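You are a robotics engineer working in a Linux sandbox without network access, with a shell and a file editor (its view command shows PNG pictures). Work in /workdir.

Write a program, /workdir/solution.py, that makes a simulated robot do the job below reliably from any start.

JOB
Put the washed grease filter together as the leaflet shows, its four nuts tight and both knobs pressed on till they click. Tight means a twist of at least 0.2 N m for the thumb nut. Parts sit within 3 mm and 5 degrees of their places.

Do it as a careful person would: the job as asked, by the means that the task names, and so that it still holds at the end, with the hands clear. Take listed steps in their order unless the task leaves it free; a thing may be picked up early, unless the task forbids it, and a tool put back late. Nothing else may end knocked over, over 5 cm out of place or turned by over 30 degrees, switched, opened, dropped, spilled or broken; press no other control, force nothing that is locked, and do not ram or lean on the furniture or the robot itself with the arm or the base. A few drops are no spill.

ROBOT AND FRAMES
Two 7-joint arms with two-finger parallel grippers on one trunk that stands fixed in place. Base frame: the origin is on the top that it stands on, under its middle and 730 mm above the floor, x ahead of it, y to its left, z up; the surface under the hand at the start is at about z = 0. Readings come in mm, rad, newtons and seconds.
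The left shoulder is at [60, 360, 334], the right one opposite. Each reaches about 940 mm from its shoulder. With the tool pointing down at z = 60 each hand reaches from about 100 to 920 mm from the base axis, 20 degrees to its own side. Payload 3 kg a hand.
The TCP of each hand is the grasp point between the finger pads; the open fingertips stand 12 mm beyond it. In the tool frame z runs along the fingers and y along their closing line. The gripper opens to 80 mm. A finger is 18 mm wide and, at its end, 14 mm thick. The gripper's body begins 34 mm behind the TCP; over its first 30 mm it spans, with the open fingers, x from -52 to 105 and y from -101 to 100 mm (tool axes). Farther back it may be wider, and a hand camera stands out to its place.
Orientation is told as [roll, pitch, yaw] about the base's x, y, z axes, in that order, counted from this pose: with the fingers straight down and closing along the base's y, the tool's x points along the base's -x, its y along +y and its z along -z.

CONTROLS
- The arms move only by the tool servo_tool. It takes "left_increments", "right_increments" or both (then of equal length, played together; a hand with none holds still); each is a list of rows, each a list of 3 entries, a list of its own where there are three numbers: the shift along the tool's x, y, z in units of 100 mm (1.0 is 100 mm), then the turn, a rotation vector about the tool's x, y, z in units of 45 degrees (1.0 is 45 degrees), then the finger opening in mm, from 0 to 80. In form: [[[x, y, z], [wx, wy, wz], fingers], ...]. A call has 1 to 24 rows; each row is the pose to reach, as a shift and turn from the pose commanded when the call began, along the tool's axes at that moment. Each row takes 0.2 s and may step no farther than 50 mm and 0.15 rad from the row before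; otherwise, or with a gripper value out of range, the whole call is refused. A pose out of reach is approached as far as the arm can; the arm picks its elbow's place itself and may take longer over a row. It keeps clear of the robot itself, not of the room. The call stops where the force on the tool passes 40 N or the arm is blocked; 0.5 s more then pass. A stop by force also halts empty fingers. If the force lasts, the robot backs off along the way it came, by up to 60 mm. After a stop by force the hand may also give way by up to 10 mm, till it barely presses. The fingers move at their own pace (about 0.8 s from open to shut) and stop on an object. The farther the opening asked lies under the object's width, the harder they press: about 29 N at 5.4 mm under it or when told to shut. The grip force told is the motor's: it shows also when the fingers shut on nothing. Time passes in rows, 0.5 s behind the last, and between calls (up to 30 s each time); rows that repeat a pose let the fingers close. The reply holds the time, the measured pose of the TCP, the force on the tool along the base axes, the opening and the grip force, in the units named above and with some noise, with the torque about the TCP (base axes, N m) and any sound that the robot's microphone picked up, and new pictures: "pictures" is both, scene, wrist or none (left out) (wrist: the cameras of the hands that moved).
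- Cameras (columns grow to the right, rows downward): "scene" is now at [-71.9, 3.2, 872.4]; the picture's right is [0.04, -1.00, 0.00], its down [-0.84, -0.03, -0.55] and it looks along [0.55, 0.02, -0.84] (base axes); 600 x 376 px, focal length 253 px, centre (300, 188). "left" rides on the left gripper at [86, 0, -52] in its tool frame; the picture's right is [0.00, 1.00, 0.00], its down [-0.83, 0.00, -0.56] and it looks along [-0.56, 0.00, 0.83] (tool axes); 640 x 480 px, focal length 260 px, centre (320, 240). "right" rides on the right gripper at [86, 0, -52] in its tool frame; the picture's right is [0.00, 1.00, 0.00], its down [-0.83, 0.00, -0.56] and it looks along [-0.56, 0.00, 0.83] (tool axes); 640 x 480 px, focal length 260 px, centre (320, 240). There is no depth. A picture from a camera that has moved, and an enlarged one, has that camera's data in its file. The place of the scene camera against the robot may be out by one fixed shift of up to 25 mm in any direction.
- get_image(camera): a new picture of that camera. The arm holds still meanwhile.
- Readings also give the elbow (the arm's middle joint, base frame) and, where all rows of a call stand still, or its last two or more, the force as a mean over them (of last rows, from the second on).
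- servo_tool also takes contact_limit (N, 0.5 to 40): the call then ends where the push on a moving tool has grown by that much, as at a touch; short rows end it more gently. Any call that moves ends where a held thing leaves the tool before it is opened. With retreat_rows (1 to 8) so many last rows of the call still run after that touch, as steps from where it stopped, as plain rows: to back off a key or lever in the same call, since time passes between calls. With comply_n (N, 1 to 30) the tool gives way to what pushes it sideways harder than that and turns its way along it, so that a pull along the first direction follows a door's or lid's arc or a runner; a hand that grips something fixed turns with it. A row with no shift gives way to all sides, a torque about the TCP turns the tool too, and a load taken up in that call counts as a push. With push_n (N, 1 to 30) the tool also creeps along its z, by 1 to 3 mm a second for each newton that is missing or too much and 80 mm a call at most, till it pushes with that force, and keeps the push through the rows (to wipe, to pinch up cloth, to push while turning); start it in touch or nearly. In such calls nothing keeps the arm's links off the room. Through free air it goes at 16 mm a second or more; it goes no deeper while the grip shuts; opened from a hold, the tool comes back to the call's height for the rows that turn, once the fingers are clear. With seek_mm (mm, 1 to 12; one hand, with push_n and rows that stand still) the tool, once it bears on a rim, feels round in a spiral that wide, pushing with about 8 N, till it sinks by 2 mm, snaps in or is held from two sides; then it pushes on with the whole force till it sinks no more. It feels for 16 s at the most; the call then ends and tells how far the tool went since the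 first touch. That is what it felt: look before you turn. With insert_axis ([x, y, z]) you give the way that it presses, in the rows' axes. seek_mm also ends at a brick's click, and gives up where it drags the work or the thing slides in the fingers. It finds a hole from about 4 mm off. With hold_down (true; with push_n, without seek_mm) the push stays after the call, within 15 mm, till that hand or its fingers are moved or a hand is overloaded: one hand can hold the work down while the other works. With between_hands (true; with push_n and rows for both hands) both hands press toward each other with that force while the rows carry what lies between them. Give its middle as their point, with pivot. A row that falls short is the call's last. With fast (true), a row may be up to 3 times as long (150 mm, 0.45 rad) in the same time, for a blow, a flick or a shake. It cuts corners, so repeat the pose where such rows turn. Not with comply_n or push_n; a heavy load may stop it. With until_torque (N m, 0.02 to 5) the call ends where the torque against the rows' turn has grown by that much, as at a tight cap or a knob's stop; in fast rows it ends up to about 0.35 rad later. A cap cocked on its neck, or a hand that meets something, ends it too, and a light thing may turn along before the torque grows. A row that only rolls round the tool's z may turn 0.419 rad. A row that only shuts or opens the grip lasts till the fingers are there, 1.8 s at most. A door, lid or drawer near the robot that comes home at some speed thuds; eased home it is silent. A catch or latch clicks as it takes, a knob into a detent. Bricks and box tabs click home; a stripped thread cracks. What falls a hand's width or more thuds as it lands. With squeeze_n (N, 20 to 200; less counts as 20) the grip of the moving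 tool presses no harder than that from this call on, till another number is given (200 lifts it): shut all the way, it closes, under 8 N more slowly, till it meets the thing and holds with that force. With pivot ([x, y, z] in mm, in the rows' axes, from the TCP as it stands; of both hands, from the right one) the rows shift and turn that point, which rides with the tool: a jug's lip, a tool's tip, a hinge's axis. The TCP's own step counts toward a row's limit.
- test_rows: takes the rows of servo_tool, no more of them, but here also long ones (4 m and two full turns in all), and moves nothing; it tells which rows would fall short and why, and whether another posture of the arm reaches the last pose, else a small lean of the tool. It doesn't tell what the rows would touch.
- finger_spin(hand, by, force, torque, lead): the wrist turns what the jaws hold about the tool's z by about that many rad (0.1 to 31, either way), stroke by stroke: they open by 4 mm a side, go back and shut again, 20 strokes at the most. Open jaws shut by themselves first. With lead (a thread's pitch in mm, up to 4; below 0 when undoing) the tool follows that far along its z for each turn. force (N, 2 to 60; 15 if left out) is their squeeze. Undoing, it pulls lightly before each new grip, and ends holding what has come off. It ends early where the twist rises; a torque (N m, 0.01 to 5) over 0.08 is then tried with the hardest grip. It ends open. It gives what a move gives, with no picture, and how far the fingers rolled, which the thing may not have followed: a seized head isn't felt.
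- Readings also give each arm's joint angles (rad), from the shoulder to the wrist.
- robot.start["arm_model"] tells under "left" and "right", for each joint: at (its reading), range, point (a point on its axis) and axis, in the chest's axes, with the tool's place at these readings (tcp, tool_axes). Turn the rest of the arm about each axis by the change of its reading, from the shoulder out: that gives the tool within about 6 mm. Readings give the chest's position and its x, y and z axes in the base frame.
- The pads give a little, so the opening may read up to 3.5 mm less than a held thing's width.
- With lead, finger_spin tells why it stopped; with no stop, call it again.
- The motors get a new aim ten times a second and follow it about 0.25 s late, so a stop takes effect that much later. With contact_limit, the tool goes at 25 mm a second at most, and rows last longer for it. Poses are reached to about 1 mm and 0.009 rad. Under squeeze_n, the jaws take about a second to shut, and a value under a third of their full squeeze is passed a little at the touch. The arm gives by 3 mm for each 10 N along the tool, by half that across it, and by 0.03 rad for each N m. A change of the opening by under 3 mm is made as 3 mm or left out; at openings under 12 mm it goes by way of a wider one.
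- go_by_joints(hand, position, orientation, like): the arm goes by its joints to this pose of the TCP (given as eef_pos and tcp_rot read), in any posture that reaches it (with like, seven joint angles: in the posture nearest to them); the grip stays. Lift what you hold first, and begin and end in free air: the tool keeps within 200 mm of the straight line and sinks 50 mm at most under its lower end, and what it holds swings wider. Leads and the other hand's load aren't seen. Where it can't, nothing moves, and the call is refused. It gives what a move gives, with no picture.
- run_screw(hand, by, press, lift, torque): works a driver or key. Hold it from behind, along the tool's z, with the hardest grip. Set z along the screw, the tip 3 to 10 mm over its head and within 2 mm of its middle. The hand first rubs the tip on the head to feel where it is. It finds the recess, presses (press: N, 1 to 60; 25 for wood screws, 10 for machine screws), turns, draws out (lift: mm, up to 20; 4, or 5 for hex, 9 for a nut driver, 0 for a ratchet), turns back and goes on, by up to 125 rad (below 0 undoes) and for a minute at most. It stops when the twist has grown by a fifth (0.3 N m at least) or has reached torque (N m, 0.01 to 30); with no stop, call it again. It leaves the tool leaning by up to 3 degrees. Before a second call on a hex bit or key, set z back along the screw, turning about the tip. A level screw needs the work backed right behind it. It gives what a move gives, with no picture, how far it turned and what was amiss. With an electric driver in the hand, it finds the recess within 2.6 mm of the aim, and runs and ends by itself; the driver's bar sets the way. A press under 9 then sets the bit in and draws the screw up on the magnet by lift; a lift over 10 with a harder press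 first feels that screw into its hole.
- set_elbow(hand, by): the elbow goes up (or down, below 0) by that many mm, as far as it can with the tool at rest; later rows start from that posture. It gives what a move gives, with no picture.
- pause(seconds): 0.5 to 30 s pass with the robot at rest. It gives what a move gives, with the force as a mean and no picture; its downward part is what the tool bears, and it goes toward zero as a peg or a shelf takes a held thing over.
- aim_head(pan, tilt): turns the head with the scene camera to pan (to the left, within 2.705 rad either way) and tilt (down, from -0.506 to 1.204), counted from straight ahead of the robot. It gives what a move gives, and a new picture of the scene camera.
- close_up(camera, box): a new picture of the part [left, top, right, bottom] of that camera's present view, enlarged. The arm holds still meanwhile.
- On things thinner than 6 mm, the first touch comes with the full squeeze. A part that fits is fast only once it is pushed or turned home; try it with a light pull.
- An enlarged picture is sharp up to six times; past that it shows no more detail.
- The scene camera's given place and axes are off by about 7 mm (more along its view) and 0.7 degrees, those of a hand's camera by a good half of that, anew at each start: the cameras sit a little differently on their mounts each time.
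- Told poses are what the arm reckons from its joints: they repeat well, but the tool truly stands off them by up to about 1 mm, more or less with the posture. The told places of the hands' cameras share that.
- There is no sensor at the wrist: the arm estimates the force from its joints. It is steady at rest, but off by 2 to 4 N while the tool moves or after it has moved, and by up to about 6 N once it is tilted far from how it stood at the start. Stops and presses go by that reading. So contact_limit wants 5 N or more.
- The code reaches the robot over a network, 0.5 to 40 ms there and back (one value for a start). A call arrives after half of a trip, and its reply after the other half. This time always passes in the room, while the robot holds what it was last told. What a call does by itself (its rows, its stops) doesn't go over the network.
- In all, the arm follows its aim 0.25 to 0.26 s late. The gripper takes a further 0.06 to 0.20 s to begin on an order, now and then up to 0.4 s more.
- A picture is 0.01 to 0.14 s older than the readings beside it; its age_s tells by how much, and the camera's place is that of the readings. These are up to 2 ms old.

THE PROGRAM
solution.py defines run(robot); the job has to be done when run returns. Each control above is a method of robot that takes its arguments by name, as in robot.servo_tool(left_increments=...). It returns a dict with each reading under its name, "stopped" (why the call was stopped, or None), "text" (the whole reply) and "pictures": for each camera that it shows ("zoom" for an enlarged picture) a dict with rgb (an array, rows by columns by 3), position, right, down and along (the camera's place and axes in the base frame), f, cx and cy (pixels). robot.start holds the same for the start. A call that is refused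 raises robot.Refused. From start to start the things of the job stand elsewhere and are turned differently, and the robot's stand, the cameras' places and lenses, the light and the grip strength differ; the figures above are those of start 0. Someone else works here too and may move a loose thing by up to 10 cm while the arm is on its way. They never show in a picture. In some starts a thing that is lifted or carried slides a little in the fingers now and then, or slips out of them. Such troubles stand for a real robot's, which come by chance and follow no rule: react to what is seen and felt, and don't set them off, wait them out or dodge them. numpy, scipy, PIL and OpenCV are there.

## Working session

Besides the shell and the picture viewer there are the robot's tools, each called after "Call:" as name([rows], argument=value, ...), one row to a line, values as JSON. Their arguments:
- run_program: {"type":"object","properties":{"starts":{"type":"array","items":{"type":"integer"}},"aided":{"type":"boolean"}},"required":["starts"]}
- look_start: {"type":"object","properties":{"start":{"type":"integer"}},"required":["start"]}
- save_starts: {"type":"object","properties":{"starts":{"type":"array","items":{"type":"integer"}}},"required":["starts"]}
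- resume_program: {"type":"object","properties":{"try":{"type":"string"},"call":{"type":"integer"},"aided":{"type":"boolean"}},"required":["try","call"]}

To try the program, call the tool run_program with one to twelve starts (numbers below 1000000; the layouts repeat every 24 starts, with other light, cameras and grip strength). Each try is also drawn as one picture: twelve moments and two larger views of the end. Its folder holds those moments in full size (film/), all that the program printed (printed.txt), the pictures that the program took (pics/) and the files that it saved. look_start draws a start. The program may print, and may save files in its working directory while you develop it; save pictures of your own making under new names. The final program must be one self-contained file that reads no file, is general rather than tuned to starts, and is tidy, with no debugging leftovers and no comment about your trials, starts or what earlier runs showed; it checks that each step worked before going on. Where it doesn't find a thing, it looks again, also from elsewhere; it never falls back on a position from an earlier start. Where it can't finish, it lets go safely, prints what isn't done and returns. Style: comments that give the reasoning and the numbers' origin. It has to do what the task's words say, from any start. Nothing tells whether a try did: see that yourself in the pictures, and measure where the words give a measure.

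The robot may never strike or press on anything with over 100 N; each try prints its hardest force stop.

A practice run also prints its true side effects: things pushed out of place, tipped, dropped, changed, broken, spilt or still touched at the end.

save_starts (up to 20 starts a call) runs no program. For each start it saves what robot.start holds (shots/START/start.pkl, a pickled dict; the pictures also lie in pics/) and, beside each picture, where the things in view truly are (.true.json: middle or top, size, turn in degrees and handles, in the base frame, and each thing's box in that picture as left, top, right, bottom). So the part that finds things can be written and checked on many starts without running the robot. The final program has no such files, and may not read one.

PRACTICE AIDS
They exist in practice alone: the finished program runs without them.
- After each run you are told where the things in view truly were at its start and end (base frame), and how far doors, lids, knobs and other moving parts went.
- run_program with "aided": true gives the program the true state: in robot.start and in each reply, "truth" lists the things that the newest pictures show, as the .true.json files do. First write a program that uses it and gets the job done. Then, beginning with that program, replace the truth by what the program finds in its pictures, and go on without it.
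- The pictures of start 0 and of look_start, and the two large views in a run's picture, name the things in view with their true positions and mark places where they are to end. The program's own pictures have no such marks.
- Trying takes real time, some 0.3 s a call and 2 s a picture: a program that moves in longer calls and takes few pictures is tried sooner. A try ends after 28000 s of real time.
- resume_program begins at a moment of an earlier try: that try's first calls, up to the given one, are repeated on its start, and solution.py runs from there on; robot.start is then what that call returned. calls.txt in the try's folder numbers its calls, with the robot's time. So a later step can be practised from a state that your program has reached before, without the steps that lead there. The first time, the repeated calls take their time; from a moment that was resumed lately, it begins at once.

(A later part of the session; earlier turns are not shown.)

```bash
cd /workdir; cat src/10_head.py src/50_arm.py
```

```text
"""Put the grease filter together as its leaflet shows.

The leaflet's order: five short baffles, open side up, between the teeth of the lower ledges;
four long baffles, open side down, over the teeth of the upper ledges; two clamp bars over the
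studs; four thumb nuts, collar down; two knobs on the bars' pins.

Every part is found by fitting its edges to pictures of the hand cameras. The fits leave about
1 mm of play, so a held part and the frame are measured together, by the same camera, just
before the part goes in: what is wrong with that camera's place then drops out.

Units are mm, rad and N. A pose is a 4 x 4 matrix, in the base frame unless said otherwise.
"""
import functools
import heapq

import cv2
import numpy as np
from scipy.optimize import linprog
from scipy.spatial.transform import Rotation

X, Y, Z = np.eye(3)


# ---------------------------------------------------------------------------------- poses

def pose(axes=np.eye(3), place=(0, 0, 0)):
    matrix = np.eye(4)
    matrix[:3, :3] = axes
    matrix[:3, 3] = place
    return matrix


def shift(x=0.0, y=0.0, z=0.0):
    return pose(place=(x, y, z))


def turn(vector):
    return pose(Rotation.from_rotvec(vector).as_matrix())


def turn_of(matrix):
    return Rotation.from_matrix(matrix[:3, :3]).as_rotvec()


def inverse(matrix):
    return pose(matrix[:3, :3].T, -matrix[:3, 3] @ matrix[:3, :3])


def apply(matrix, points):
    return np.asarray(points, float) @ matrix[:3, :3].T + matrix[:3, 3]


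def length(vector):
    return float(np.linalg.norm(vector))


def unit(vector):
    return vector / np.maximum(np.linalg.norm(vector, axis=-1, keepdims=True), 1e-9)


def angle_between(a, b):
    return float(np.arccos(np.clip(unit(a) @ unit(b), -1, 1)))


def swing(a, b):
    """The smallest turn that takes direction a to direction b."""
    axis = np.cross(a, b)
    return turn((unit(axis) if length(axis) > 1e-9 else X) * angle_between(a, b))


def heading(vector):
    return float(np.arctan2(vector[1], vector[0]))


def wrap(angle):
    return (angle + np.pi) % (2 * np.pi) - np.pi


def turned_about(matrix, point, change):
    """The pose after a turn, given in the base's axes, about a point."""
    return shift(*point) @ change @ shift(*-np.asarray(point)) @ matrix


# ----------------------------------------------------------------------------------- arms

DOWN = pose(np.diag([-1.0, 1.0, -1.0]))        # the tool at roll = pitch = yaw = 0
TURN_STEP = np.radians(0.5)
HAND_FOCAL, HAND_PICTURE = 260.5, np.array([640.0, 480.0])


def tool_at(place, yaw=0.0, pitch=0.0):
    return shift(*place) @ turn(yaw * Z) @ turn(pitch * Y) @ DOWN


class Arm:
    """One arm with its gripper and camera. Both arms share `latest`, the newest reply."""

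    def __init__(self, robot, side, latest):
        self.robot, self.side, self.latest = robot, side, latest
        self.sign = 1 if side == "left" else -1
        self.shoulder = np.array([60.0, 360.0 * self.sign, 334.0])
        self.aim, self.opening = self.tool, 80.0
        self.mount, self.calibrated = np.eye(4), False     # the camera's true pose in its told one
        self.load = self.grasp = self.held = None          # a part, its grip, its pose in the tool's

    def read(self, name):
        return self.latest[f"{self.side}_{name}"]

    @property
    def tool(self):
        axes = Rotation.from_euler("xyz", self.read("tcp_rot")).as_matrix()
        return pose(axes, self.read("eef_pos")) @ DOWN

    @property
    def gap(self):
        return self.read("finger_gap")

    @property
    def holds(self):
        """Whether the fingers stand as far apart as the grip on their load would have them."""
        return bool(self.load) and max(0.7, self.grasp.width - 3.5) < self.gap < self.grasp.width + 2

    def bodies(self, tool):
        """Hand and load with their poses, for a pose of the tool."""
        load = [(self.load.shape, tool @ self.held)] if self.load else []
        return [(make_hand(self.opening or self.grasp.width), tool)] + load

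    def call(self, control, **arguments):
        reply = getattr(self.robot, control)(**arguments)
        self.latest.update(reply)
        if reply["stopped"] and "40 N" in reply["stopped"] or reply.get("heard"): log("!!", reply["stopped"], reply.get("heard"))
        return reply

    def lean_and_twist(self, tool):
        """A tool's orientation as a lean from straight down (a rotation vector) after a twist
        about the vertical. The twist counts from the middle of the last joint's range, which
        is 45 degrees off the line from the shoulder, and so runs from -2.86 to 2.86."""
        lean = swing(-Z, tool[:3, 2])
        yaw = heading((inverse(lean) @ tool @ DOWN)[:3, 0])
        return turn_of(lean), wrap(yaw - self.mid_yaw(tool[:3, 3]))

    def mid_yaw(self, place):
        return heading(place - self.shoulder) - self.sign * np.pi / 4

    def path(self, start, end, step=40.0, turn_step=0.12):
        """Poses on a straight line that turn the way round which the wrist allows."""
        (lean, twist), (last_lean, last_twist) = map(self.lean_and_twist, (start, end))
        spin = last_twist - twist + wrap(self.mid_yaw(end[:3, 3]) - self.mid_yaw(start[:3, 3]))
        count = int(max(length(end[:3, 3] - start[:3, 3]) / step,
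                        (abs(spin) + length(last_lean - lean)) / turn_step)) + 1
        yaw = twist + self.mid_yaw(start[:3, 3])
        return [shift(*(start[:3, 3] + part * (end[:3, 3] - start[:3, 3])))
                @ turn(lean + part * (last_lean - lean)) @ tool_at((0, 0, 0), yaw + part * spin)
                for part in np.arange(1, count + 1) / count]

    def rows(self, poses):
        steps = [inverse(self.aim) @ target for target in poses]
        return {f"{self.side}_increments": [
            [(step[:3, 3] / 100).tolist(), (turn_of(step) / (np.pi / 4)).tolist(), self.opening]
            for step in steps]}

    def wrist(self, tool):
        """Where the wrist joint is: 207 mm behind the TCP and 88 mm toward the shoulder."""
        behind, along = apply(tool, -207 * Z), tool[:3, 2]
        inward = self.shoulder - behind
        return behind + 88 * unit(inward - (inward @ along) * along)

    def elbow(self, wrist):
        """Where the elbow is when it is up. Upper arm and forearm are 327 and 393 mm long."""
        span, along = length(wrist - self.shoulder), unit(wrist - self.shoulder)
        out = (span ** 2 + 327 ** 2 - 393 ** 2) / (2 * span)
        return (self.shoulder + out * along
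                + np.sqrt(max(327 ** 2 - out ** 2, 0)) * unit(Z - along[2] * along))

    def strain(self, tool):
        """Below 1 where the arm should reach a pose. Its joints let the wrist be 213 to 719 mm
        from the shoulder; a little of that, and of the twist, is kept in reserve. A wrist that
        is nearly straight counts as strained too, since it may flip over there."""
        wrist = self.wrist(tool)
        span, across = length(wrist - self.shoulder), unit(np.cross(Z, wrist - self.shoulder))
        # The forearm's own axis is 0.21 rad off the line from elbow to wrist.
        bend = np.arcsin(np.cross(unit(wrist - self.elbow(wrist)), tool[:3, 2]) @ across) - 0.21
        return max(span / 705, 228 / span, abs(self.lean_and_twist(tool)[1]) / 2.7,
                   min(0.97, 0.88 - 0.3 * bend))

    def spine(self, tool):
        """Points along upper arm and forearm."""
        wrist = self.wrist(tool)
        elbow = self.elbow(wrist)
        return np.r_[np.linspace(self.shoulder, elbow, 10), np.linspace(elbow, wrist, 12)]

    def reaches(self, *targets):
        """Ask the robot whether it could go through these poses in turn."""
        poses = [self.aim]
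        for target in targets:
            poses += self.path(poses[-1], target, 400.0, 1.2)
        try:
            return "every row is in reach" in self.robot.test_rows(**self.rows(poses[1:]))["text"]
        except self.robot.Refused:
            return False

    def follow(self, poses, **options):
        """Play some poses. Rows count from the pose last commanded, so that is kept track of;
        after a stop or a push only the measured pose tells where it is."""
        reply = self.call("servo_tool", **self.rows(poses), **options)
        self.aim = poses[-1]
        if reply["stopped"] or self.error(self.aim) > 2.5:
            self.aim = self.tool
        return reply

    def move(self, target, step=40.0, **options):
        """Go straight to a pose. The reply's "stopped" tells of anything in the way."""
        for _ in range(6):
            poses = self.path(self.aim, target, step)
            reply = self.follow(poses[:22], **options)
            if reply["stopped"] or len(poses) <= 22:
                break
        return reply

    def move_by(self, vector, step=40.0, **options):
        return self.move(shift(*vector) @ self.aim, step, **options)

    def roll(self, place, twist, sink, **options):
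        """Turn the upright tool about a place to a twist, sinking by so many mm on the way.
        A row that only rolls may turn 0.419 rad; the first one rights the tool."""
        twist_now = self.lean_and_twist(self.aim)[1]
        parts = np.linspace(0, 1, int(abs(twist - twist_now) / 0.38) + 2)
        return self.follow([tool_at(place - sink * part * Z, self.mid_yaw(place) + twist_now
                                    + part * (twist - twist_now)) for part in parts], **options)

    def settle(self, target):
        """Come as close to a pose as the motors can. They take their aim in whole steps of
        1 mm and half a degree along and about the base's axes, so only such steps are asked."""
        for _ in range(3):
            tool = self.tool
            steps = np.round(0.9 * np.r_[target[:3, 3] - tool[:3, 3],
                                         turn_of(target @ inverse(tool)) / TURN_STEP])
            if not steps.any():
                break
            self.move(shift(*steps[:3])
                      @ turned_about(self.aim, self.aim[:3, 3], turn(steps[3:] * TURN_STEP)))

    @property
    def twisted(self):
        """Whether the elbow has drifted round or the wrist has flipped over. Either may happen
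        where two joints' axes pass through one line. The elbow would in the end come down on
        the leaflet, and the wrist soon meets its stop."""
        angles = self.read("joint angles")
        return abs(angles[2]) > 0.7 or abs(angles[4]) > 2.0

    def lift_elbow(self):
        """Each sideways move swings the elbow a little, and so lower. Bring it back up."""
        sag = self.elbow(self.wrist(self.tool))[2] - self.read("elbow")[2]
        if sag > 10:
            q = self.read("joint angles")
            r = self.call("set_elbow", hand=self.side, by=float(sag))
            log("elbow", self.side, sag, np.round(q[:3], 1), np.round(self.read("joint angles")[:3], 1), self.elbow(self.wrist(self.tool))[2] - self.read("elbow")[2], show(inverse(self.aim) @ self.tool), r["stopped"])

    def untwist(self, place):
        """Go by the joints into the plain posture, with the tool straight ahead of the shoulder."""
        try:
            self.call("go_by_joints", hand=self.side, position=place.tolist(),
                      orientation=[0, 0, 0], like=[0, 0, 0, 2.0, 0, 1.1, 0])
        except self.robot.Refused:
            print(f"The {self.side} arm stays in its awkward posture.")
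        self.aim = self.tool
        log("untwisted", np.round(self.read("joint angles"), 1).tolist(), show(self.tool @ DOWN))

    def error(self, target, lever=100.0):
        """How far the tool is from a pose, with its turn counted at a lever's end."""
        off = inverse(self.tool) @ target
        return max(length(off[:3, 3]), lever * length(turn_of(off)))

    def grip(self, opening, **options):
        self.opening = float(opening)
        return self.follow([self.aim] * 2, **options)

    def snap(self, box):
        return self.robot.close_up(camera=self.side, box=[float(edge) for edge in box]
                                   )["pictures"]["zoom"]

    def view(self, picture):
        return View(picture, self.mount, [(make_hand(self.gap, False), self.tool)])

    def look(self, points, margin=12.0):
        """A view enlarged so that it just holds these points and a margin in mm."""
        local = apply(inverse(self.tool @ HAND_CAMERA @ self.mount), points)
        depth = np.maximum(local[:, 2:], 30)
        low, high = (np.clip(pick((local[:, :2] + side * margin) / depth, axis=0) * HAND_FOCAL
                             + HAND_PICTURE / 2, 0, HAND_PICTURE)
                     for side, pick in ((-1, np.min), (1, np.max)))
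        half = HAND_PICTURE / 2 * max(((high - low) / HAND_PICTURE).max(), 1 / 6)
        middle = np.clip((low + high) / 2, half, HAND_PICTURE - half)
        return self.view(self.snap([*(middle - half), *(middle + half)]))

    def look_wide(self):
        """The whole picture at twice its size, joined from four close-ups. Each has an
        exposure of its own, which is evened out along the seams."""
        pictures = [self.snap([x, y, x + 320, y + 240]) for y in (0, 240) for x in (0, 320)]
        a, b, c, d = (np.asarray(picture["rgb"], np.float32) for picture in pictures)

        def evened(tile, own_edge, other_edge):
            return tile * np.median((other_edge.mean(axis=2) + 1) / (own_edge.mean(axis=2) + 1))

        b, c = evened(b, b[:, :2], a[:, -2:]), evened(c, c[:2], a[-2:])
        d = evened(d, d[:2], b[-2:])
        return self.view(dict(pictures[0], rgb=np.vstack([np.hstack([a, b]), np.hstack([c, d])])))
```

```bash
cd /workdir; cat src/60_plan.py src/20_shapes.py
```

```text
# ------------------------------------------------------- what lies where, and how to take it

class Miss(Exception):
    """A step didn't work. The job looks again and tries anew."""


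class Lost(Exception):
    """A part can't be found anywhere, so the job can't go on."""


class Seat:
    """A place that a part has to end in, in the frame's axes."""

    def __init__(self, shape, x, y, z, first_touch):
        self.shape, self.filled = shape, False
        self.place = shift(x, y, z) @ turn(np.pi / 2 * Z * (shape in (SHORT, LONG)))
        self.lead_in = first_touch - z         # how far over its seat the part meets the frame


def make_seats():
    """In the leaflet's order. Outer baffles come first, while the fingers have room there."""
    seats = [Seat(SHORT, PITCH * k, 0, LOWER_LEDGE, UPPER_LEDGE + 9) for k in (-2, 2, -1, 1, 0)]
    seats += [Seat(LONG, PITCH * k, 0, UPPER_LEDGE, RIM) for k in (-1.5, 1.5, -0.5, 0.5)]
    seats += [Seat(BAR, 0, y, RIM, STUD_TOP) for y in (STUD_Y, -STUD_Y)]
    seats += [Seat(NUT, x, y, BAR_TOP, STUD_TOP) for y in (STUD_Y, -STUD_Y)
              for x in (STUD_X, -STUD_X)]
    return seats + [Seat(KNOB, 0, y, BAR_TOP, RIM + PIN_TOP) for y in (STUD_Y, -STUD_Y)]


class Bench:
    """What is known of the things on the table."""

    def __init__(self):
        self.frame = self.mat = self.leaflet = None
        self.seats, self.loose = make_seats(), []

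    def seated(self, frame):
        return [(seat.shape, frame @ seat.place) for seat in self.seats if seat.filled]

    def wanted(self, shape):
        return sum(seat.shape is shape and not seat.filled for seat in self.seats)

    def over_frame(self, point):
        return (np.abs(apply(inverse(self.frame), point)[:2]) < FRAME_BLOCK.boxes[0, 1, :2] + 5).all()

    def things(self, but=None):
        return ([(FRAME, self.frame), (LEAFLET, self.leaflet)] + self.seated(self.frame)
                + [(part.shape, part.place) for part in self.loose if part is not but])

    def over_ground(self, shape, place):
        points = apply(place, shape.points)
        return float((points[:, 2] - ground_at(self.mat, points, 3.0)).min())

    def room(self, shape, place, but=None):
        """The free room round a body, up to 100 mm. The leaflet is known least well, so the
        gap to it counts half."""
        room = 100.0
        for other, other_place in self.things(but):
            if other is LEAFLET or length(other_place[:2, 3] - place[:2, 3]) < 250 + other.points.max():
                room = min(room, separation(shape, place, other, other_place) / (1 + (other is LEAFLET)))
        return room


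class Grip:
    """A way to hold a part: the tool's pose in the part's axes, the width between the pads,
    and the play left on each side of it as the fingers come down."""

    def __init__(self, tool, width, play, cost):
        self.tool, self.width, self.cost = tool, width, cost + 0.7 * (7 - play)
        self.opening, self.release = width + 2 * play, width + 6


def steel_grips(shape):
    """Across the width, or on one wall of a short baffle, since the outer slots leave no room
    for a finger. The fingertips, 12 mm beyond the TCP, come as deep as they can: to some 3 mm
    over the mat or the channel's floor. Off the middle the part's weight may turn it in the pads."""
    holds = {SHORT: [(0, 15, BAFFLE_WIDTH, 0)] + [(y, 17, SHEET, 3) for y in (-17, 17)],
             LONG: [(0, 15, BAFFLE_WIDTH, 0)], BAR: [(0, 14.5, BAR_WIDTH, 0)]}[shape]
    return [Grip(tool_at((x, y, z + higher), yaw, pitch), width, play,
                 cost + abs(x) * shape.size[0] / 1e3 + 2 * higher + 20 * abs(pitch))
            for y, z, width, cost in holds for x in (0, -16, 16, -32, 32, -48, 48)
            for higher in (0, 2, 4) for play in (7, 4.5, 3) for yaw in (0, np.pi)
            for pitch in (0, -0.25, 0.25) if z + higher < shape.size[2] + 8.5]


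def round_grips(shape):
    """Across the head and along the axis, as a nut or knob is put on."""
    return [Grip(tool_at(shape.middle + 4 * Z, yaw), shape.size[0], play, 0)
            for yaw in np.arange(24) * np.pi / 12 for play in (7, 4)]


def leaning_grips(part, bench):
    """Grips across the head of a nut or knob, with the tool leaning. It leans as far toward
    the part's top as the ground allows; leaning back the other way then turns the part by some
    80 degrees, from its head to its side or from its side to its foot."""
    axis, width = part.place[:3, 2], part.shape.size[0]
    yaws = (np.arange(16) * np.pi / 8 if abs(axis[2]) > 0.9
            else heading(axis) + np.array([0, np.pi]))
    grips = []
    for yaw in yaws:
        for pitch in np.radians(np.arange(-35, 51, 5)):
            tool = tool_at(part.middle, yaw, pitch) @ shift(z=-3)
            tool = shift(z=max(0, 2 - bench.over_ground(make_hand(width + 14), tool))) @ tool
            x, _, z = apply(inverse(tool), part.middle)
            if abs(x) < 8.5 and z < 11:                     # still between the pads
                cost = 20 * angle_between(-tool[:3, 2], axis) + np.hypot(x, z) / 2
                grips += [Grip(inverse(part.place) @ tool, width, play, cost) for play in (7, 4)]
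    return grips


def crowding(bench, arm, opening, tool, but=None):
    """What it costs to stand at a pose, for want of room or reach; inf where it can't be."""
    hand, strain = make_hand(opening), arm.strain(tool)
    if strain > 1:
        return np.inf
    links = LEAFLET.distance(apply(inverse(bench.leaflet), arm.spine(tool))) - 70
    room = min(3 * bench.over_ground(hand, tool), links / 10)
    if room < 1:
        return np.inf
    room = min(room, bench.room(hand, tool, but))
    if room < 1:
        return np.inf
    return 1.5 * max(0, 6 - room) + 30 * max(0, strain - 0.85) + 3 * strain


def best_seating(bench, arm, seat, grip):
    """The cost of the best way to stand at a seat with this grip, and the part's pose in the
    frame's axes. A round part may go on at any turn, the others either way round."""
    count = 12 if seat.shape in ROUND else 2
    ways = [seat.place @ turn(2 * np.pi * k / count * Z) for k in range(count)]
    return min(((crowding(bench, arm, grip.release, bench.frame @ way @ grip.tool), way)
                for way in ways), key=lambda option: option[0])


def in_reach(options):
    """The first of some options (arm, tool, ...) that the robot says it reaches, or None.
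    Where a lean has been refused twice, the rest with that lean aren't asked about."""
    refused = []
    for option in options:
        arm, tool = option[:2]
        if len(refused) == 40:
            break
        if sum(other is arm and length(axis - tool[:3, 2]) < 0.05 for other, axis in refused) < 2:
            if arm.reaches(shift(z=90) @ tool, tool):
                return option
            refused.append((arm, tool[:3, 2]))
    return None


def ranked_grips(bench, arms, part, grips, seat):
    """Arm, tool pose and grip for all ways to take a part (and to bring it to a seat, if one
    is given), the cheapest first. Dear ones are only worked out if they are asked for."""
    queue = []
    for arm in arms:
        # A round part turns freely at its seat, so all its grips fare alike there.
        alike = seat and part.shape in ROUND and best_seating(bench, arm, seat, grips[0])[0]
        for grip in grips:
            tool = part.place @ grip.tool
            # Little turning from where the hand is saves time and keeps plans steady.
            cost = (grip.cost + 0.6 * length(turn_of(inverse(arm.aim) @ tool))
                    + 2 * (length(arm.aim[:2, 3] - tool[:2, 3]) > 80))
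            queue.append((cost + alike if alike else cost, len(queue), False, alike, arm, tool, grip))
    heapq.heapify(queue)
    while queue and queue[0][0] < np.inf:
        cost, number, checked, alike, arm, tool, grip = heapq.heappop(queue)
        if checked:
            yield arm, tool, grip
            continue
        cost += crowding(bench, arm, grip.opening, tool, part)
        if seat and not alike and cost < np.inf:
            cost += best_seating(bench, arm, seat, grip)[0]
        heapq.heappush(queue, (cost, number, True, alike, arm, tool, grip))


def plan_pick(bench, arms, part, seat):
    """An arm and a grip for a part, and whether they take it straight to its seat. If nothing
    does, because it lies the wrong way up, too tightly or too far off, it is laid down first."""
    grips = round_grips(part.shape) if part.shape in ROUND else steel_grips(part.shape)
    direct = part.place[2, 2] > 0.9 and in_reach(ranked_grips(bench, arms, part, grips, seat))
    if part.shape in ROUND and not direct:
        grips = leaning_grips(part, bench)
    option = direct or in_reach(ranked_grips(bench, arms, part, grips, None))
    if not option:
        raise Miss(f"no way to take a {part.shape.name}")
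    return option[0], option[2], bool(direct)


def plan_aside(bench, arm):
    """A tool pose that sets the load down on free mat, where both arms can take it, and as
    nearly upright as the ground lets the hand lean. The place that it came from is no good."""
    shape, held, opening, leans = arm.load.shape, arm.held, arm.grasp.opening, []
    for pitch in np.radians(np.arange(-35, 51, 5)):
        tool = tool_at((0, 0, 0), 0, pitch)
        part_low = apply(tool @ held, shape.points)[:, 2].min()
        low = min(part_low, apply(tool, make_hand(opening).points)[:, 2].min() - 1.5)
        tilt = angle_between((tool @ held)[:3, 2], Z)
        leans.append((tilt + 0.04 * (part_low - low), tilt, shift(z=MAT_TOP - low) @ tool))
    leans.sort(key=lambda lean: lean[0])

    def merit(spot):
        free = min(other.distance(apply(inverse(place), [spot + 25 * Z]))
                   for other, place in bench.things() + [(FRAME_BLOCK, bench.frame)])
        return (min(free, 90) - 0.2 * np.hypot(spot[0] - 470, spot[1])
                - 30 * (length((spot - arm.load.middle)[:2]) < 30))

    spots = sorted((apply(bench.mat, (x, y, 0)) * (1, 1, 0) for x in range(-140, 141, 35)
                    for y in range(-420, 421, 35)), key=merit, reverse=True)

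    def options():
        for _, tilt, leaning in leans[:4]:
            for spot in spots[:30]:
                tools = [shift(*spot) @ turn(k * np.pi / 6 * Z) @ leaning for k in range(12)]
                for tool, opposite in sorted(zip(tools, tools[6:] + tools[:6]),
                                             key=lambda pair: arm.strain(pair[0])):
                    # A part that comes to lie on its side is taken next from the other side.
                    if (crowding(bench, arm, opening, tool) < 7
                            and bench.room(shape, tool @ held) > 25
                            and bench.over_ground(shape, tool @ held) < 8
                            and (tilt < 0.4 or crowding(bench, arm, opening, opposite) < 7)):
                        yield arm, tool

    option = in_reach(options())
    if not option:
        raise Miss(f"no room to lay a {shape.name} down")
    return option[1]
# --------------------------------------------------------------------------------- shapes

class Shape:
    """A thing in its own axes: boxes and upright cylinders that fill it, and its sharp edges."""

    def __init__(self, name, step, middle=(0, 0, 0)):
        self.name, self.step, self.middle = name, step, np.array(middle, float)
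        self.boxes, self.cylinders, self.barrels = np.zeros((0, 2, 3)), [], []
        self.points, self.tangents = np.zeros((0, 3)), np.zeros((0, 3))

    def add_box(self, corner, opposite):
        self.boxes = np.r_[self.boxes, [np.sort([corner, opposite], axis=0)]]

    def add_cylinder(self, x, y, radius, low, high, outlined=True):
        self.cylinders.append((x, y, radius, low, high))
        if outlined:
            self.barrels.append(self.cylinders[-1])

    def line(self, start, end, step=None):
        start, end = np.array(start, float), np.array(end, float)
        count = max(1, round(length(end - start) / (step or self.step)))
        along = (np.arange(count)[:, None] + 0.5) / count
        return start + along * (end - start), np.tile(unit(end - start), (count, 1))

    def add_edge(self, points, tangents):
        self.points, self.tangents = np.r_[self.points, points], np.r_[self.tangents, tangents]

    def add_line(self, start, end, step=None):
        self.add_edge(*self.line(start, end, step))

    def add_ring(self, x, y, radius, z):
        angles = np.linspace(0, 2 * np.pi, max(12, round(5 * radius)), endpoint=False)
        cos, sin = np.cos(angles), np.sin(angles)
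        self.add_edge(np.c_[x + radius * cos, y + radius * sin, z + 0 * cos],
                      np.c_[-sin, cos, 0 * cos])

    def add_prism(self, section, half_length):
        """The edges of a section in (y, z) that is drawn out along x. The ends are sampled
        more closely, since they alone tell where the prism is along its length."""
        for first, second in zip(section, section[1:] + section[:1]):
            self.add_line((-half_length, *first), (half_length, *first))
            for x in (-half_length, half_length):
                self.add_line((x, *first), (x, *second), 2.0)

    def edges_seen_from(self, eye):
        """Points and tangents of the edges and of the cylinders' outlines that an eye sees."""
        parts = [(self.points, self.tangents)]
        for x, y, radius, low, high in self.barrels:
            away = eye[:2] - (x, y)
            spread = np.arccos(min(1.0, radius / max(length(away), 1e-6)))
            for angle in heading(away) + np.array([-spread, spread]):
                foot = (x + radius * np.cos(angle), y + radius * np.sin(angle))
                parts.append(self.line((*foot, low), (*foot, high), 1.5))
        points, tangents = (np.vstack(column) for column in zip(*parts))
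        seen = ~self.hides(points, eye)
        return points[seen], tangents[seen]

    def hides(self, points, eye, margin=-0.25):
        """Which sight lines pass through the body. It is shrunk a little by default, so that
        it doesn't hide the edges on its own face."""
        rays = eye - points
        rays[np.abs(rays) < 1e-6] = 1e-6
        first = (self.boxes[:, None, 0] - margin - points) / rays
        second = (self.boxes[:, None, 1] + margin - points) / rays
        enter = np.maximum(np.minimum(first, second).max(axis=2), 0)
        hidden = (enter < np.minimum(np.maximum(first, second).min(axis=2), 1)).any(axis=0)
        square = (rays[:, :2] ** 2).sum(axis=1)
        for x, y, radius, low, high in self.cylinders:
            off = points[:, :2] - (x, y)
            nearest = -(off * rays[:, :2]).sum(axis=1) / square
            chord = nearest ** 2 - ((off ** 2).sum(axis=1) - (radius + margin) ** 2) / square
            chord = np.sqrt(np.maximum(chord, 0))
            caps = (np.array([[low - margin], [high + margin]]) - points[:, 2]) / rays[:, 2]
            enter = np.maximum(np.maximum(nearest - chord, caps.min(axis=0)), 0)
            hidden |= enter < np.minimum(nearest + chord, caps.max(axis=0))
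        return hidden

    def distance(self, points):
        """How far the nearest of these points is from the body; below 0 inside it."""
        beyond = [np.maximum(self.boxes[:, None, 0] - points,
                             points - self.boxes[:, None, 1]).reshape(-1, 3)]
        for x, y, radius, low, high in self.cylinders:
            beyond.append(np.c_[np.hypot(*(points[:, :2] - (x, y)).T) - radius,
                                np.maximum(low - points[:, 2], points[:, 2] - high)])
        return min(float((np.linalg.norm(np.maximum(out, 0), axis=1)
                          + np.minimum(out.max(axis=1), 0)).min(initial=1e3)) for out in beyond)


def separation(shape, place, other, other_place):
    """The distance between two bodies, as their edge points tell it; below 0 if they overlap."""
    relative = inverse(place) @ other_place
    return min(shape.distance(apply(relative, other.points)),
               other.distance(apply(inverse(relative), shape.points)))


# All sizes below are those of the parts themselves, measured in close-ups. A part's own z
# points up as it sits in the finished filter, and starts at its underside.
MAT_TOP = 8.0                     # the mat lies on the robot's own table, which is z = 0
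PITCH = 56.0                      # from one baffle to the next
LOWER_LEDGE, UPPER_LEDGE, RIM = 8.0, 16.0, 32.0
STUD_X, STUD_Y, STUD_TOP = 142.0, 74.0, 58.0
BAFFLE_WIDTH, BAFFLE_HEIGHT, SHEET = 36.0, 16.0, 2.0
BAR_WIDTH, BAR_THICKNESS, PIN_TOP = 24.0, 9.0, 19.0
BAR_TOP = RIM + BAR_THICKNESS


def make_frame():
    """Its edges are bevelled, and so show up to 0.8 mm inside the true corners."""
    frame = Shape("frame", 7.0, (0, 0, RIM))
    for side in (-1, 1):
        frame.add_box((131.2 * side, -95, 0), (151.5 * side, 95, RIM))
        frame.add_line((131.2 * side, -86, RIM), (131.2 * side, 86, RIM), 4.0)
        frame.add_line((151.5 * side, -95, RIM), (151.5 * side, 95, RIM), 4.0)
        frame.add_line((-131, 95 * side, 31.3), (131, 95 * side, 31.3))
        for inner, top in ((52.5, 7.2), (71.4, 15.2), (86.2, 31.3)):
            frame.add_box((-132, inner * side, 0), (132, 95 * side, top))
            frame.add_line((-131, inner * side, top), (131, inner * side, top))
        for x in PITCH * np.array([-1.5, -0.5, 0.5, 1.5]):
            for half, inner, outer, top in ((7.0, 54, 70.5, 16.5), (12.5, 72, 85.5, 24.7)):
                frame.add_box((x - half, inner * side, 0), (x + half, outer * side, top))
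                for flank in (x - half, x + half):
                    frame.add_line((flank, inner * side, top), (flank, outer * side, top), 4.0)
        for x in (-STUD_X, STUD_X):
            frame.add_cylinder(x, STUD_Y * side, 2.9, RIM, STUD_TOP - 1)
            frame.add_ring(x, STUD_Y * side, 2.0, STUD_TOP)
    return frame


def make_baffle(name, size, open_up):
    baffle = Shape(name, 5.0, (0, 0, BAFFLE_HEIGHT / 2))
    baffle.size = np.array([size, BAFFLE_WIDTH, BAFFLE_HEIGHT])
    outer, inner = BAFFLE_WIDTH / 2, BAFFLE_WIDTH / 2 - SHEET
    back, floor, lip = ((0, SHEET, BAFFLE_HEIGHT) if open_up
                        else (BAFFLE_HEIGHT, BAFFLE_HEIGHT - SHEET, 0))
    baffle.add_prism([(-outer, back), (outer, back), (outer, lip), (inner, lip), (inner, floor),
                      (-inner, floor), (-inner, lip), (-outer, lip)], size / 2)
    baffle.add_box((-size / 2, -outer, back), (size / 2, outer, floor))
    for side in (-1, 1):
        baffle.add_box((-size / 2, inner * side, back), (size / 2, outer * side, lip))
    return baffle


def make_bar(marks_only=False):
    """With marks_only, just those edges that tell where the bar is along its length."""
    bar = Shape("clamp bar", 6.0, (0, 0, BAR_THICKNESS / 2))
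    bar.size = np.array([304, BAR_WIDTH, BAR_THICKNESS])
    half = BAR_WIDTH / 2
    bar.add_prism([(-half, 0), (half, 0), (half, BAR_THICKNESS), (-half, BAR_THICKNESS)], 152)
    bar.add_box((-152, -half, 0), (152, half, BAR_THICKNESS))
    bar.add_cylinder(0, 0, 3.8, BAR_THICKNESS, PIN_TOP - 1.2)
    for radius, z in ((3.8, BAR_THICKNESS), (4.2, PIN_TOP - 1.5), (3, PIN_TOP)):
        bar.add_ring(0, 0, radius, z)
    for x in (-STUD_X, STUD_X):
        bar.add_ring(x, 0, 4, BAR_THICKNESS)
    if marks_only:
        across = np.abs(bar.tangents[:, 0]) < 0.9
        bar.points, bar.tangents, bar.barrels = bar.points[across], bar.tangents[across], []
    return bar


def make_nut():
    nut = Shape("thumb nut", 1.5, (0, 0, 10.5))
    nut.size, nut.lean = np.array([25.0, 25.0, 16.0]), 0.8    # at rest on rim and collar
    nut.add_cylinder(0, 0, 7.5, 0, 5.6)
    nut.add_cylinder(0, 0, 12.4, 5, 16)
    for radius, z in ((3.5, 0), (7.4, 0.2), (7.5, 5), (12.3, 5.2), (12.3, 15.8), (3.5, 16)):
        nut.add_ring(0, 0, radius, z)
    return nut


def make_knob():
    knob = Shape("knob", 1.5, (0, 0, 16.5))
    knob.size, knob.lean = np.array([27.0, 27.0, 24.0]), 1.15
    knob.add_cylinder(0, 0, 8, 0, 11)
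    knob.add_cylinder(0, 0, 13.5, 12.5, 20.6)
    knob.add_cylinder(0, 0, 10.6, 10.5, 24, outlined=False)
    for radius, z in ((4.3, 0), (8, 0), (13.5, 12.5), (13.5, 20.6), (10.6, 24)):
        knob.add_ring(0, 0, radius, z)
    return knob


def make_leaflet():
    """An A3 sheet: y along its foot, z up its face, and its stand behind it at x < 0."""
    leaflet = Shape("leaflet", 8.0, (0, 0, 0))
    leaflet.add_box((-60, -210, 0), (0, 210, 297))
    for y in (-210, 210):
        leaflet.add_line((0, y, 0), (0, y, 297))
    for z in (0, 297):
        leaflet.add_line((0, -210, z), (0, 210, z))
    for y in (-101, 0, 101):                    # the printed lines between its panels
        leaflet.add_line((0, y, 8), (0, y, 265))
    return leaflet


def make_mat():
    mat = Shape("mat", 10.0, (0, 0, MAT_TOP))
    mat.add_box((-175, -460, 0), (175, 460, MAT_TOP))
    for side in (-1, 1):
        mat.add_line((175 * side, -460, MAT_TOP), (175 * side, 460, MAT_TOP))
        mat.add_line((-175, 460 * side, MAT_TOP), (175, 460 * side, MAT_TOP), 5.0)
    return mat


def make_block(name, corner, opposite):
    block = Shape(name, 1.0)
    block.add_box(corner, opposite)
    return block


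MAT, TABLE = make_mat(), make_block("table", (-2e3, -2e3, -500), (2e3, 2e3, 0))
FRAME_BLOCK = make_block("room of the frame", (-152, -95, 0), (152, 95, RIM))
FRAME, BAR, NUT, KNOB, LEAFLET = make_frame(), make_bar(), make_nut(), make_knob(), make_leaflet()
SHORT = make_baffle("short baffle", 140.0, open_up=True)
LONG = make_baffle("long baffle", 170.0, open_up=False)
BAR_MARKS = make_bar(marks_only=True)
ROUND = (NUT, KNOB)
LEAFLET_LEAN = shift(z=4) @ turn(-np.radians(30) * Y)


HAND_CAMERA = pose(np.array([[0, 1, 0], [-0.8269, 0, -0.5623], [-0.5623, 0, 0.8269]]).T,
                   (86.36, 0, -52.06))          # as the readings tell it, in the tool's axes


@functools.lru_cache(maxsize=64)
def make_hand(opening, with_camera=True):
    """The gripper in the tool's axes, as the other hand's camera shows it from the side."""
    hand = Shape("hand", 12.0)
    for side in (-1, 1):
        for half, inner, outer, tip, root in ((9, 0, 14.3, 12, -5), (10, 0, 19.5, -5, -13),
                                              (10.5, 2, 25.5, -13, -34)):
            hand.add_box((-half, side * (opening / 2 + inner), root),
                         (half, side * (opening / 2 + outer), tip))
    hand.add_box((-22, -101, -46), (22, 101, -34))
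    hand.add_box((-32, -104, -105), (32, 104, -46))
    hand.add_box((-52, -45, -105), (-32, 45, -42))         # the box opposite the camera
    hand.add_box((-55, -55, -290), (55, 55, -105))         # the wrist
    if with_camera:
        hand.add_box((74, -22, -78), (97, 22, -46))
        hand.add_box((30, -22, -88), (106, 22, -58))
    hand.points = np.array([(x, y, z) for box in hand.boxes
                            for x in box[:, 0] for y in box[:, 1] for z in box[:, 2]])
    return hand


def make_finger_edges(opening):
    """The straight edges that a hand's camera sees of its own fingers, in the tool's axes,
    measured from how they move as the fingers open."""
    fingers = Shape("fingers", 1.0, HAND_CAMERA[:3, 3])
    for start, end in (((8.24, 9.53, 10.11), (8.60, 9.44, -2.08)),
                       ((9.05, 14.13, 8.83), (9.15, 14.21, -2.65)),
                       ((9.22, 15.14, -6.02), (10.29, 22.64, -18.97)),
                       ((8.65, 7.86, -6.17), (9.86, 15.43, -19.40)),
                       ((10.36, 25.20, -22.60), (10.41, 25.24, -29.10)),
                       ((10.16, 11.58, -24.00), (10.09, 11.52, -29.71)),
                       ((8.68, 7.31, -6.01), (8.48, 0.69, -5.86)),
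                       ((-9.51, 6.31, -5.80), (-9.50, 0.61, -5.65)),
                       ((7.06, 10.34, 10.81), (6.09, 3.33, 11.41))):
        for side in (-1, 1):
            fingers.add_line(*((np.array([start, end]) + opening / 2 * Y) * (1, side, 1)))
    return fingers
```

```bash
cd /workdir; cat src/30_vision.py; cat dev/debug.py dev/ed.py dev/build.sh
```

```text
# ------------------------------------------------------------------- pictures and edge fits

class View:
    """A picture with its camera's pose, and the things that may be in the way in it."""

    def __init__(self, picture, mount=np.eye(4), screens=()):
        axes = np.array([picture["right"], picture["down"], picture["along"]], float).T
        self.told = pose(Rotation.from_matrix(axes).as_matrix(), picture["position"])
        self.picture, self.mount, self.screens = picture, mount, list(screens)
        self.focal = picture["f"]
        self.centre = np.array([picture["cx"], picture["cy"]]) - 0.5     # to pixel middles
        self.rgb = np.asarray(picture["rgb"], np.float32)
        self.levels = {}

    @property
    def camera(self):
        return self.told @ self.mount

    @property
    def eye(self):
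        return self.camera[:3, 3]

    def project(self, points):
        local = apply(inverse(self.camera), points)
        depth = np.maximum(local[..., 2], 1e-3)
        return local[..., :2] / depth[..., None] * self.focal + self.centre, depth

    def frames(self, points):
        pixels, _ = self.project(points)
        return ((pixels > 3) & (pixels < np.array(self.rgb.shape[1::-1]) - 4)).all(axis=-1)

    def sees(self, points, others=()):
        seen = self.frames(points)
        for shape, place in self.screens + list(others):
            back = inverse(place)
            seen[seen] = ~shape.hides(apply(back, points[seen]), apply(back, self.eye), 0.5)
        return seen

    def slide(self, point, height):
        """Where the sight line through a point is at another height."""
        return self.eye + (point - self.eye) * (height - self.eye[2]) / (point[2] - self.eye[2])

    def smoothed(self, blur):
        """The picture blurred by so many pixels, and the step that its grain alone makes.
        The square root lets edges in the dark count like those in the light."""
        if blur not in self.levels:
            image = cv2.GaussianBlur(np.sqrt(self.rgb + 6), (0, 0), blur)
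            steps = image[::4, 2 * blur:] - image[::4, :-2 * blur]
            self.levels[blur] = image, float(np.median(np.linalg.norm(steps, axis=2)))
        return self.levels[blur]


def sample(image, pixels):
    pixels = pixels.astype(np.float32)
    return cv2.remap(image, pixels[..., 0], pixels[..., 1], cv2.INTER_LINEAR,
                     borderMode=cv2.BORDER_REPLICATE)


def match_edges(shape, place, view, reach, others=()):
    """Search the picture across each visible edge point of a shape, about reach mm each way.
    Gives the points, the directions of search, how far off the picture's edge lies in them,
    and how clear it is (0 to 1)."""
    eye = view.eye
    points, tangents = shape.edges_seen_from(apply(inverse(place), eye))
    points, tangents = apply(place, points), tangents @ place[:3, :3].T
    normals = np.cross(unit(points - eye), tangents)
    keep = view.sees(points, others) & (np.linalg.norm(normals, axis=1) > 0.2)   # not end-on
    points, normals = points[keep], unit(normals[keep])
    if not len(points):
        return points, normals, np.zeros(0), np.zeros(0)
    pixels, depth = view.project(points)
    across = normals @ view.camera[:3, :2]
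    mm_per_pixel = depth * np.linalg.norm(across, axis=1) / view.focal
    across = unit(across)
    width = np.maximum(reach / mm_per_pixel, 1.0)
    blur = int(2 ** np.clip(np.round(np.log2(np.median(width) / 3)), 0, 3))
    image, grain = view.smoothed(blur)
    count = int(min(np.ceil(3 * np.median(width) / blur), 24)) + 3
    offsets = np.arange(-count, count + 1) * blur / 2
    track = pixels[:, None] + across[:, None] * offsets[:, None]
    aside = across[:, None, ::-1] * (-blur, blur)
    left, right = sample(image, track - aside), sample(image, track + aside)
    middle = (left + right) / 2
    step = ((middle[:, 4:] - middle[:, :-4]) ** 2).sum(axis=2)
    skew = ((left - right)[:, 2:-2] ** 2).sum(axis=2)
    clear = np.maximum(step - skew, 0) / (step + skew + (3 * grain + 0.05) ** 2)
    step = np.sqrt(step)
    before, peak, after = step[:, :-2], step[:, 1:-1], step[:, 2:]
    found = offsets[3:-3] + blur / 4 * (before - after) / np.minimum(before - 2 * peak + after,
                                                                     -1e-6)
    clear = np.where((peak >= before) & (peak > after), clear[:, 1:-1], 0)
    merit = clear * peak ** 0.3 * np.exp(-(found / width[:, None]) ** 2)
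    best = np.arange(len(points)), merit.argmax(axis=1)
    off = np.where(clear[best] > 0, found[best], 0)
    return points, normals, off * mm_per_pixel, clear[best] * np.exp(-(off / width) ** 2)


class Fit:
    """A shape's pose, adjusted till its edges lie on those in some views.

    slack is how far the first guess may be off: along and about the axes (x, y, z) of `axes`.
    support is the share of the visible edge points that the pictures bear out; score also
    counts how many there are, which makes different attitudes of one part comparable."""

    def __init__(self, shape, guess, views, reaches, slack=(10, 10, 10, 0.3, 0.3, 0.3),
                 others=(), axes=np.eye(3)):
        self.shape, self.place = shape, guess
        sight = np.vstack([np.linspace(self.middle, view.eye, 30) for view in views])
        spread = np.linalg.norm(shape.points - shape.middle, axis=1).max() + 15
        others = [(other, place) for other, place in others
                  if other.distance(apply(inverse(place), sight)) < spread]
        into = np.kron(np.eye(2), axes)
        prior = into @ np.diag(1 / np.square(slack)) @ into.T
        for reach in reaches:
            middle = self.middle
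            points, normals, off, weight = self.matches(views, reach, others)
            rows = np.c_[normals, np.cross(points - middle, normals)]
            moved = np.r_[middle - apply(guess, shape.middle),
                          turn_of(self.place @ inverse(guess))]
            step, trust = np.zeros(6), weight
            for _ in range(4):
                # Neighbouring points share their errors, so each counts as only `reach` exact.
                weighted = rows.T * trust / reach ** 2
                step = np.linalg.solve(weighted @ rows + prior, weighted @ off - prior @ moved)
                trust = weight / (1 + (2.5 * (off - rows @ step) / reach) ** 2)
            self.place = shift(*step[:3]) @ turned_about(self.place, middle, turn(step[3:]))
        self.points, _, _, self.borne = self.matches(views, reaches[-1], others)
        self.support = float(self.borne.mean()) if len(self.borne) > 20 else 0.0
        self.score = float((self.borne - 0.3).sum())

    @property
    def middle(self):
        return apply(self.place, self.shape.middle)

    def matches(self, views, reach, others):
        found = [match_edges(self.shape, self.place, view, reach, others) for view in views]
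        return [np.concatenate(column) for column in zip(*found)]


def best_fit(shape, guesses, views, coarse, fine, keep=3, **options):
    """Fit every guess roughly, and the best few finely."""
    def ranked(places, reaches):
        return sorted((Fit(shape, place, views, reaches, **options) for place in places),
                      key=lambda fit: -fit.score)

    best = ranked([fit.place for fit in ranked(guesses, coarse)[:keep]], fine)[0]
    if shape is SHORT:             # the two edges of a wall are easily taken for each other
        best = ranked([best.place @ shift(y=y) for y in (0, -SHEET, SHEET)], fine[-2:])[0]
    return best



import time as _time
np.set_printoptions(precision=2, suppress=True, linewidth=200)
_T0 = _time.time(); _N = [0]; _LOG = open("log.txt", "a")
def log(*a):
    a = [x[:x.index(" (")].replace("stopped in row ", "stop") + x[x.index("):"):][1:26] if isinstance(x, str) and x.startswith("stopped in row") else x for x in a]
    print(f"{_time.time()-_T0:4.0f}", *[round(float(x), 2) if isinstance(x, (float, np.floating)) else x for x in a], flush=True, file=_LOG)
def show(p):
    return "(%.1f %.1f %.1f|%.1f %.1f %.1f)" % (*p[:3, 3], *np.degrees(turn_of(p)))
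def keep(view, items):
    im = np.clip(255 * (view.rgb[:, :, ::-1] / 255) ** 0.75, 0, 255).astype(np.uint8).copy()
    for sh, pl in items:
        P, N, off, w = match_edges(sh, pl, view, 0.6)
        for u, q in zip(view.project(P)[0], w):
            cv2.circle(im, tuple(np.round(u * 16).astype(int).tolist()), 14, (0, 255, 0) if q > .4 else (0, 0, 255), -1, cv2.LINE_AA, 4)
    _N[0] += 1
    cv2.imwrite(f"k{_N[0]:03d}.jpg", im); print("k%d" % _N[0], end=" ", file=_LOG)
import pickle as _pickle
def dump(tag, views, shape, point, things):
    _pickle.dump(dict(views=[(dict(v.picture, rgb=np.asarray(v.rgb).astype(np.uint8)), v.mount) for v in views], shape=shape.name, point=point, things=[(s.name, p) for s, p in things]), open(f"{tag}{_N[0]:03d}.pkl", "wb"))
import builtins; _print = builtins.print
def print(*a, **k):
    _print(*a, **k)
    if "file" not in k: _print("%4.0f >>" % (_time.time() - _T0), *a, file=_LOG, flush=True)
def sub(f,a,b):
    f='/workdir/src/'+{'H':'10_head','S':'20_shapes','V':'30_vision','F':'40_find','A':'50_arm','P':'60_plan','J':'70_job'}[f]+'.py'
    s=open(f).read(); assert s.count(a)==1,(f,a[:60],s.count(a)); open(f,'w').write(s.replace(a,b))
def between(f,a,b,new):
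    f='/workdir/src/'+{'H':'10_head','S':'20_shapes','V':'30_vision','F':'40_find','A':'50_arm','P':'60_plan','J':'70_job'}[f]+'.py'
    s=open(f).read(); assert s.count(a)==1,(f,a[:60],s.count(a)); i=s.index(a); j=s.index(b,i+1) if b else len(s); open(f,'w').write(s[:i]+new+s[j:])
cd /workdir; cat src/*.py dev/debug.py $@ > solution.py; cp solution.py dev/sol.py
```

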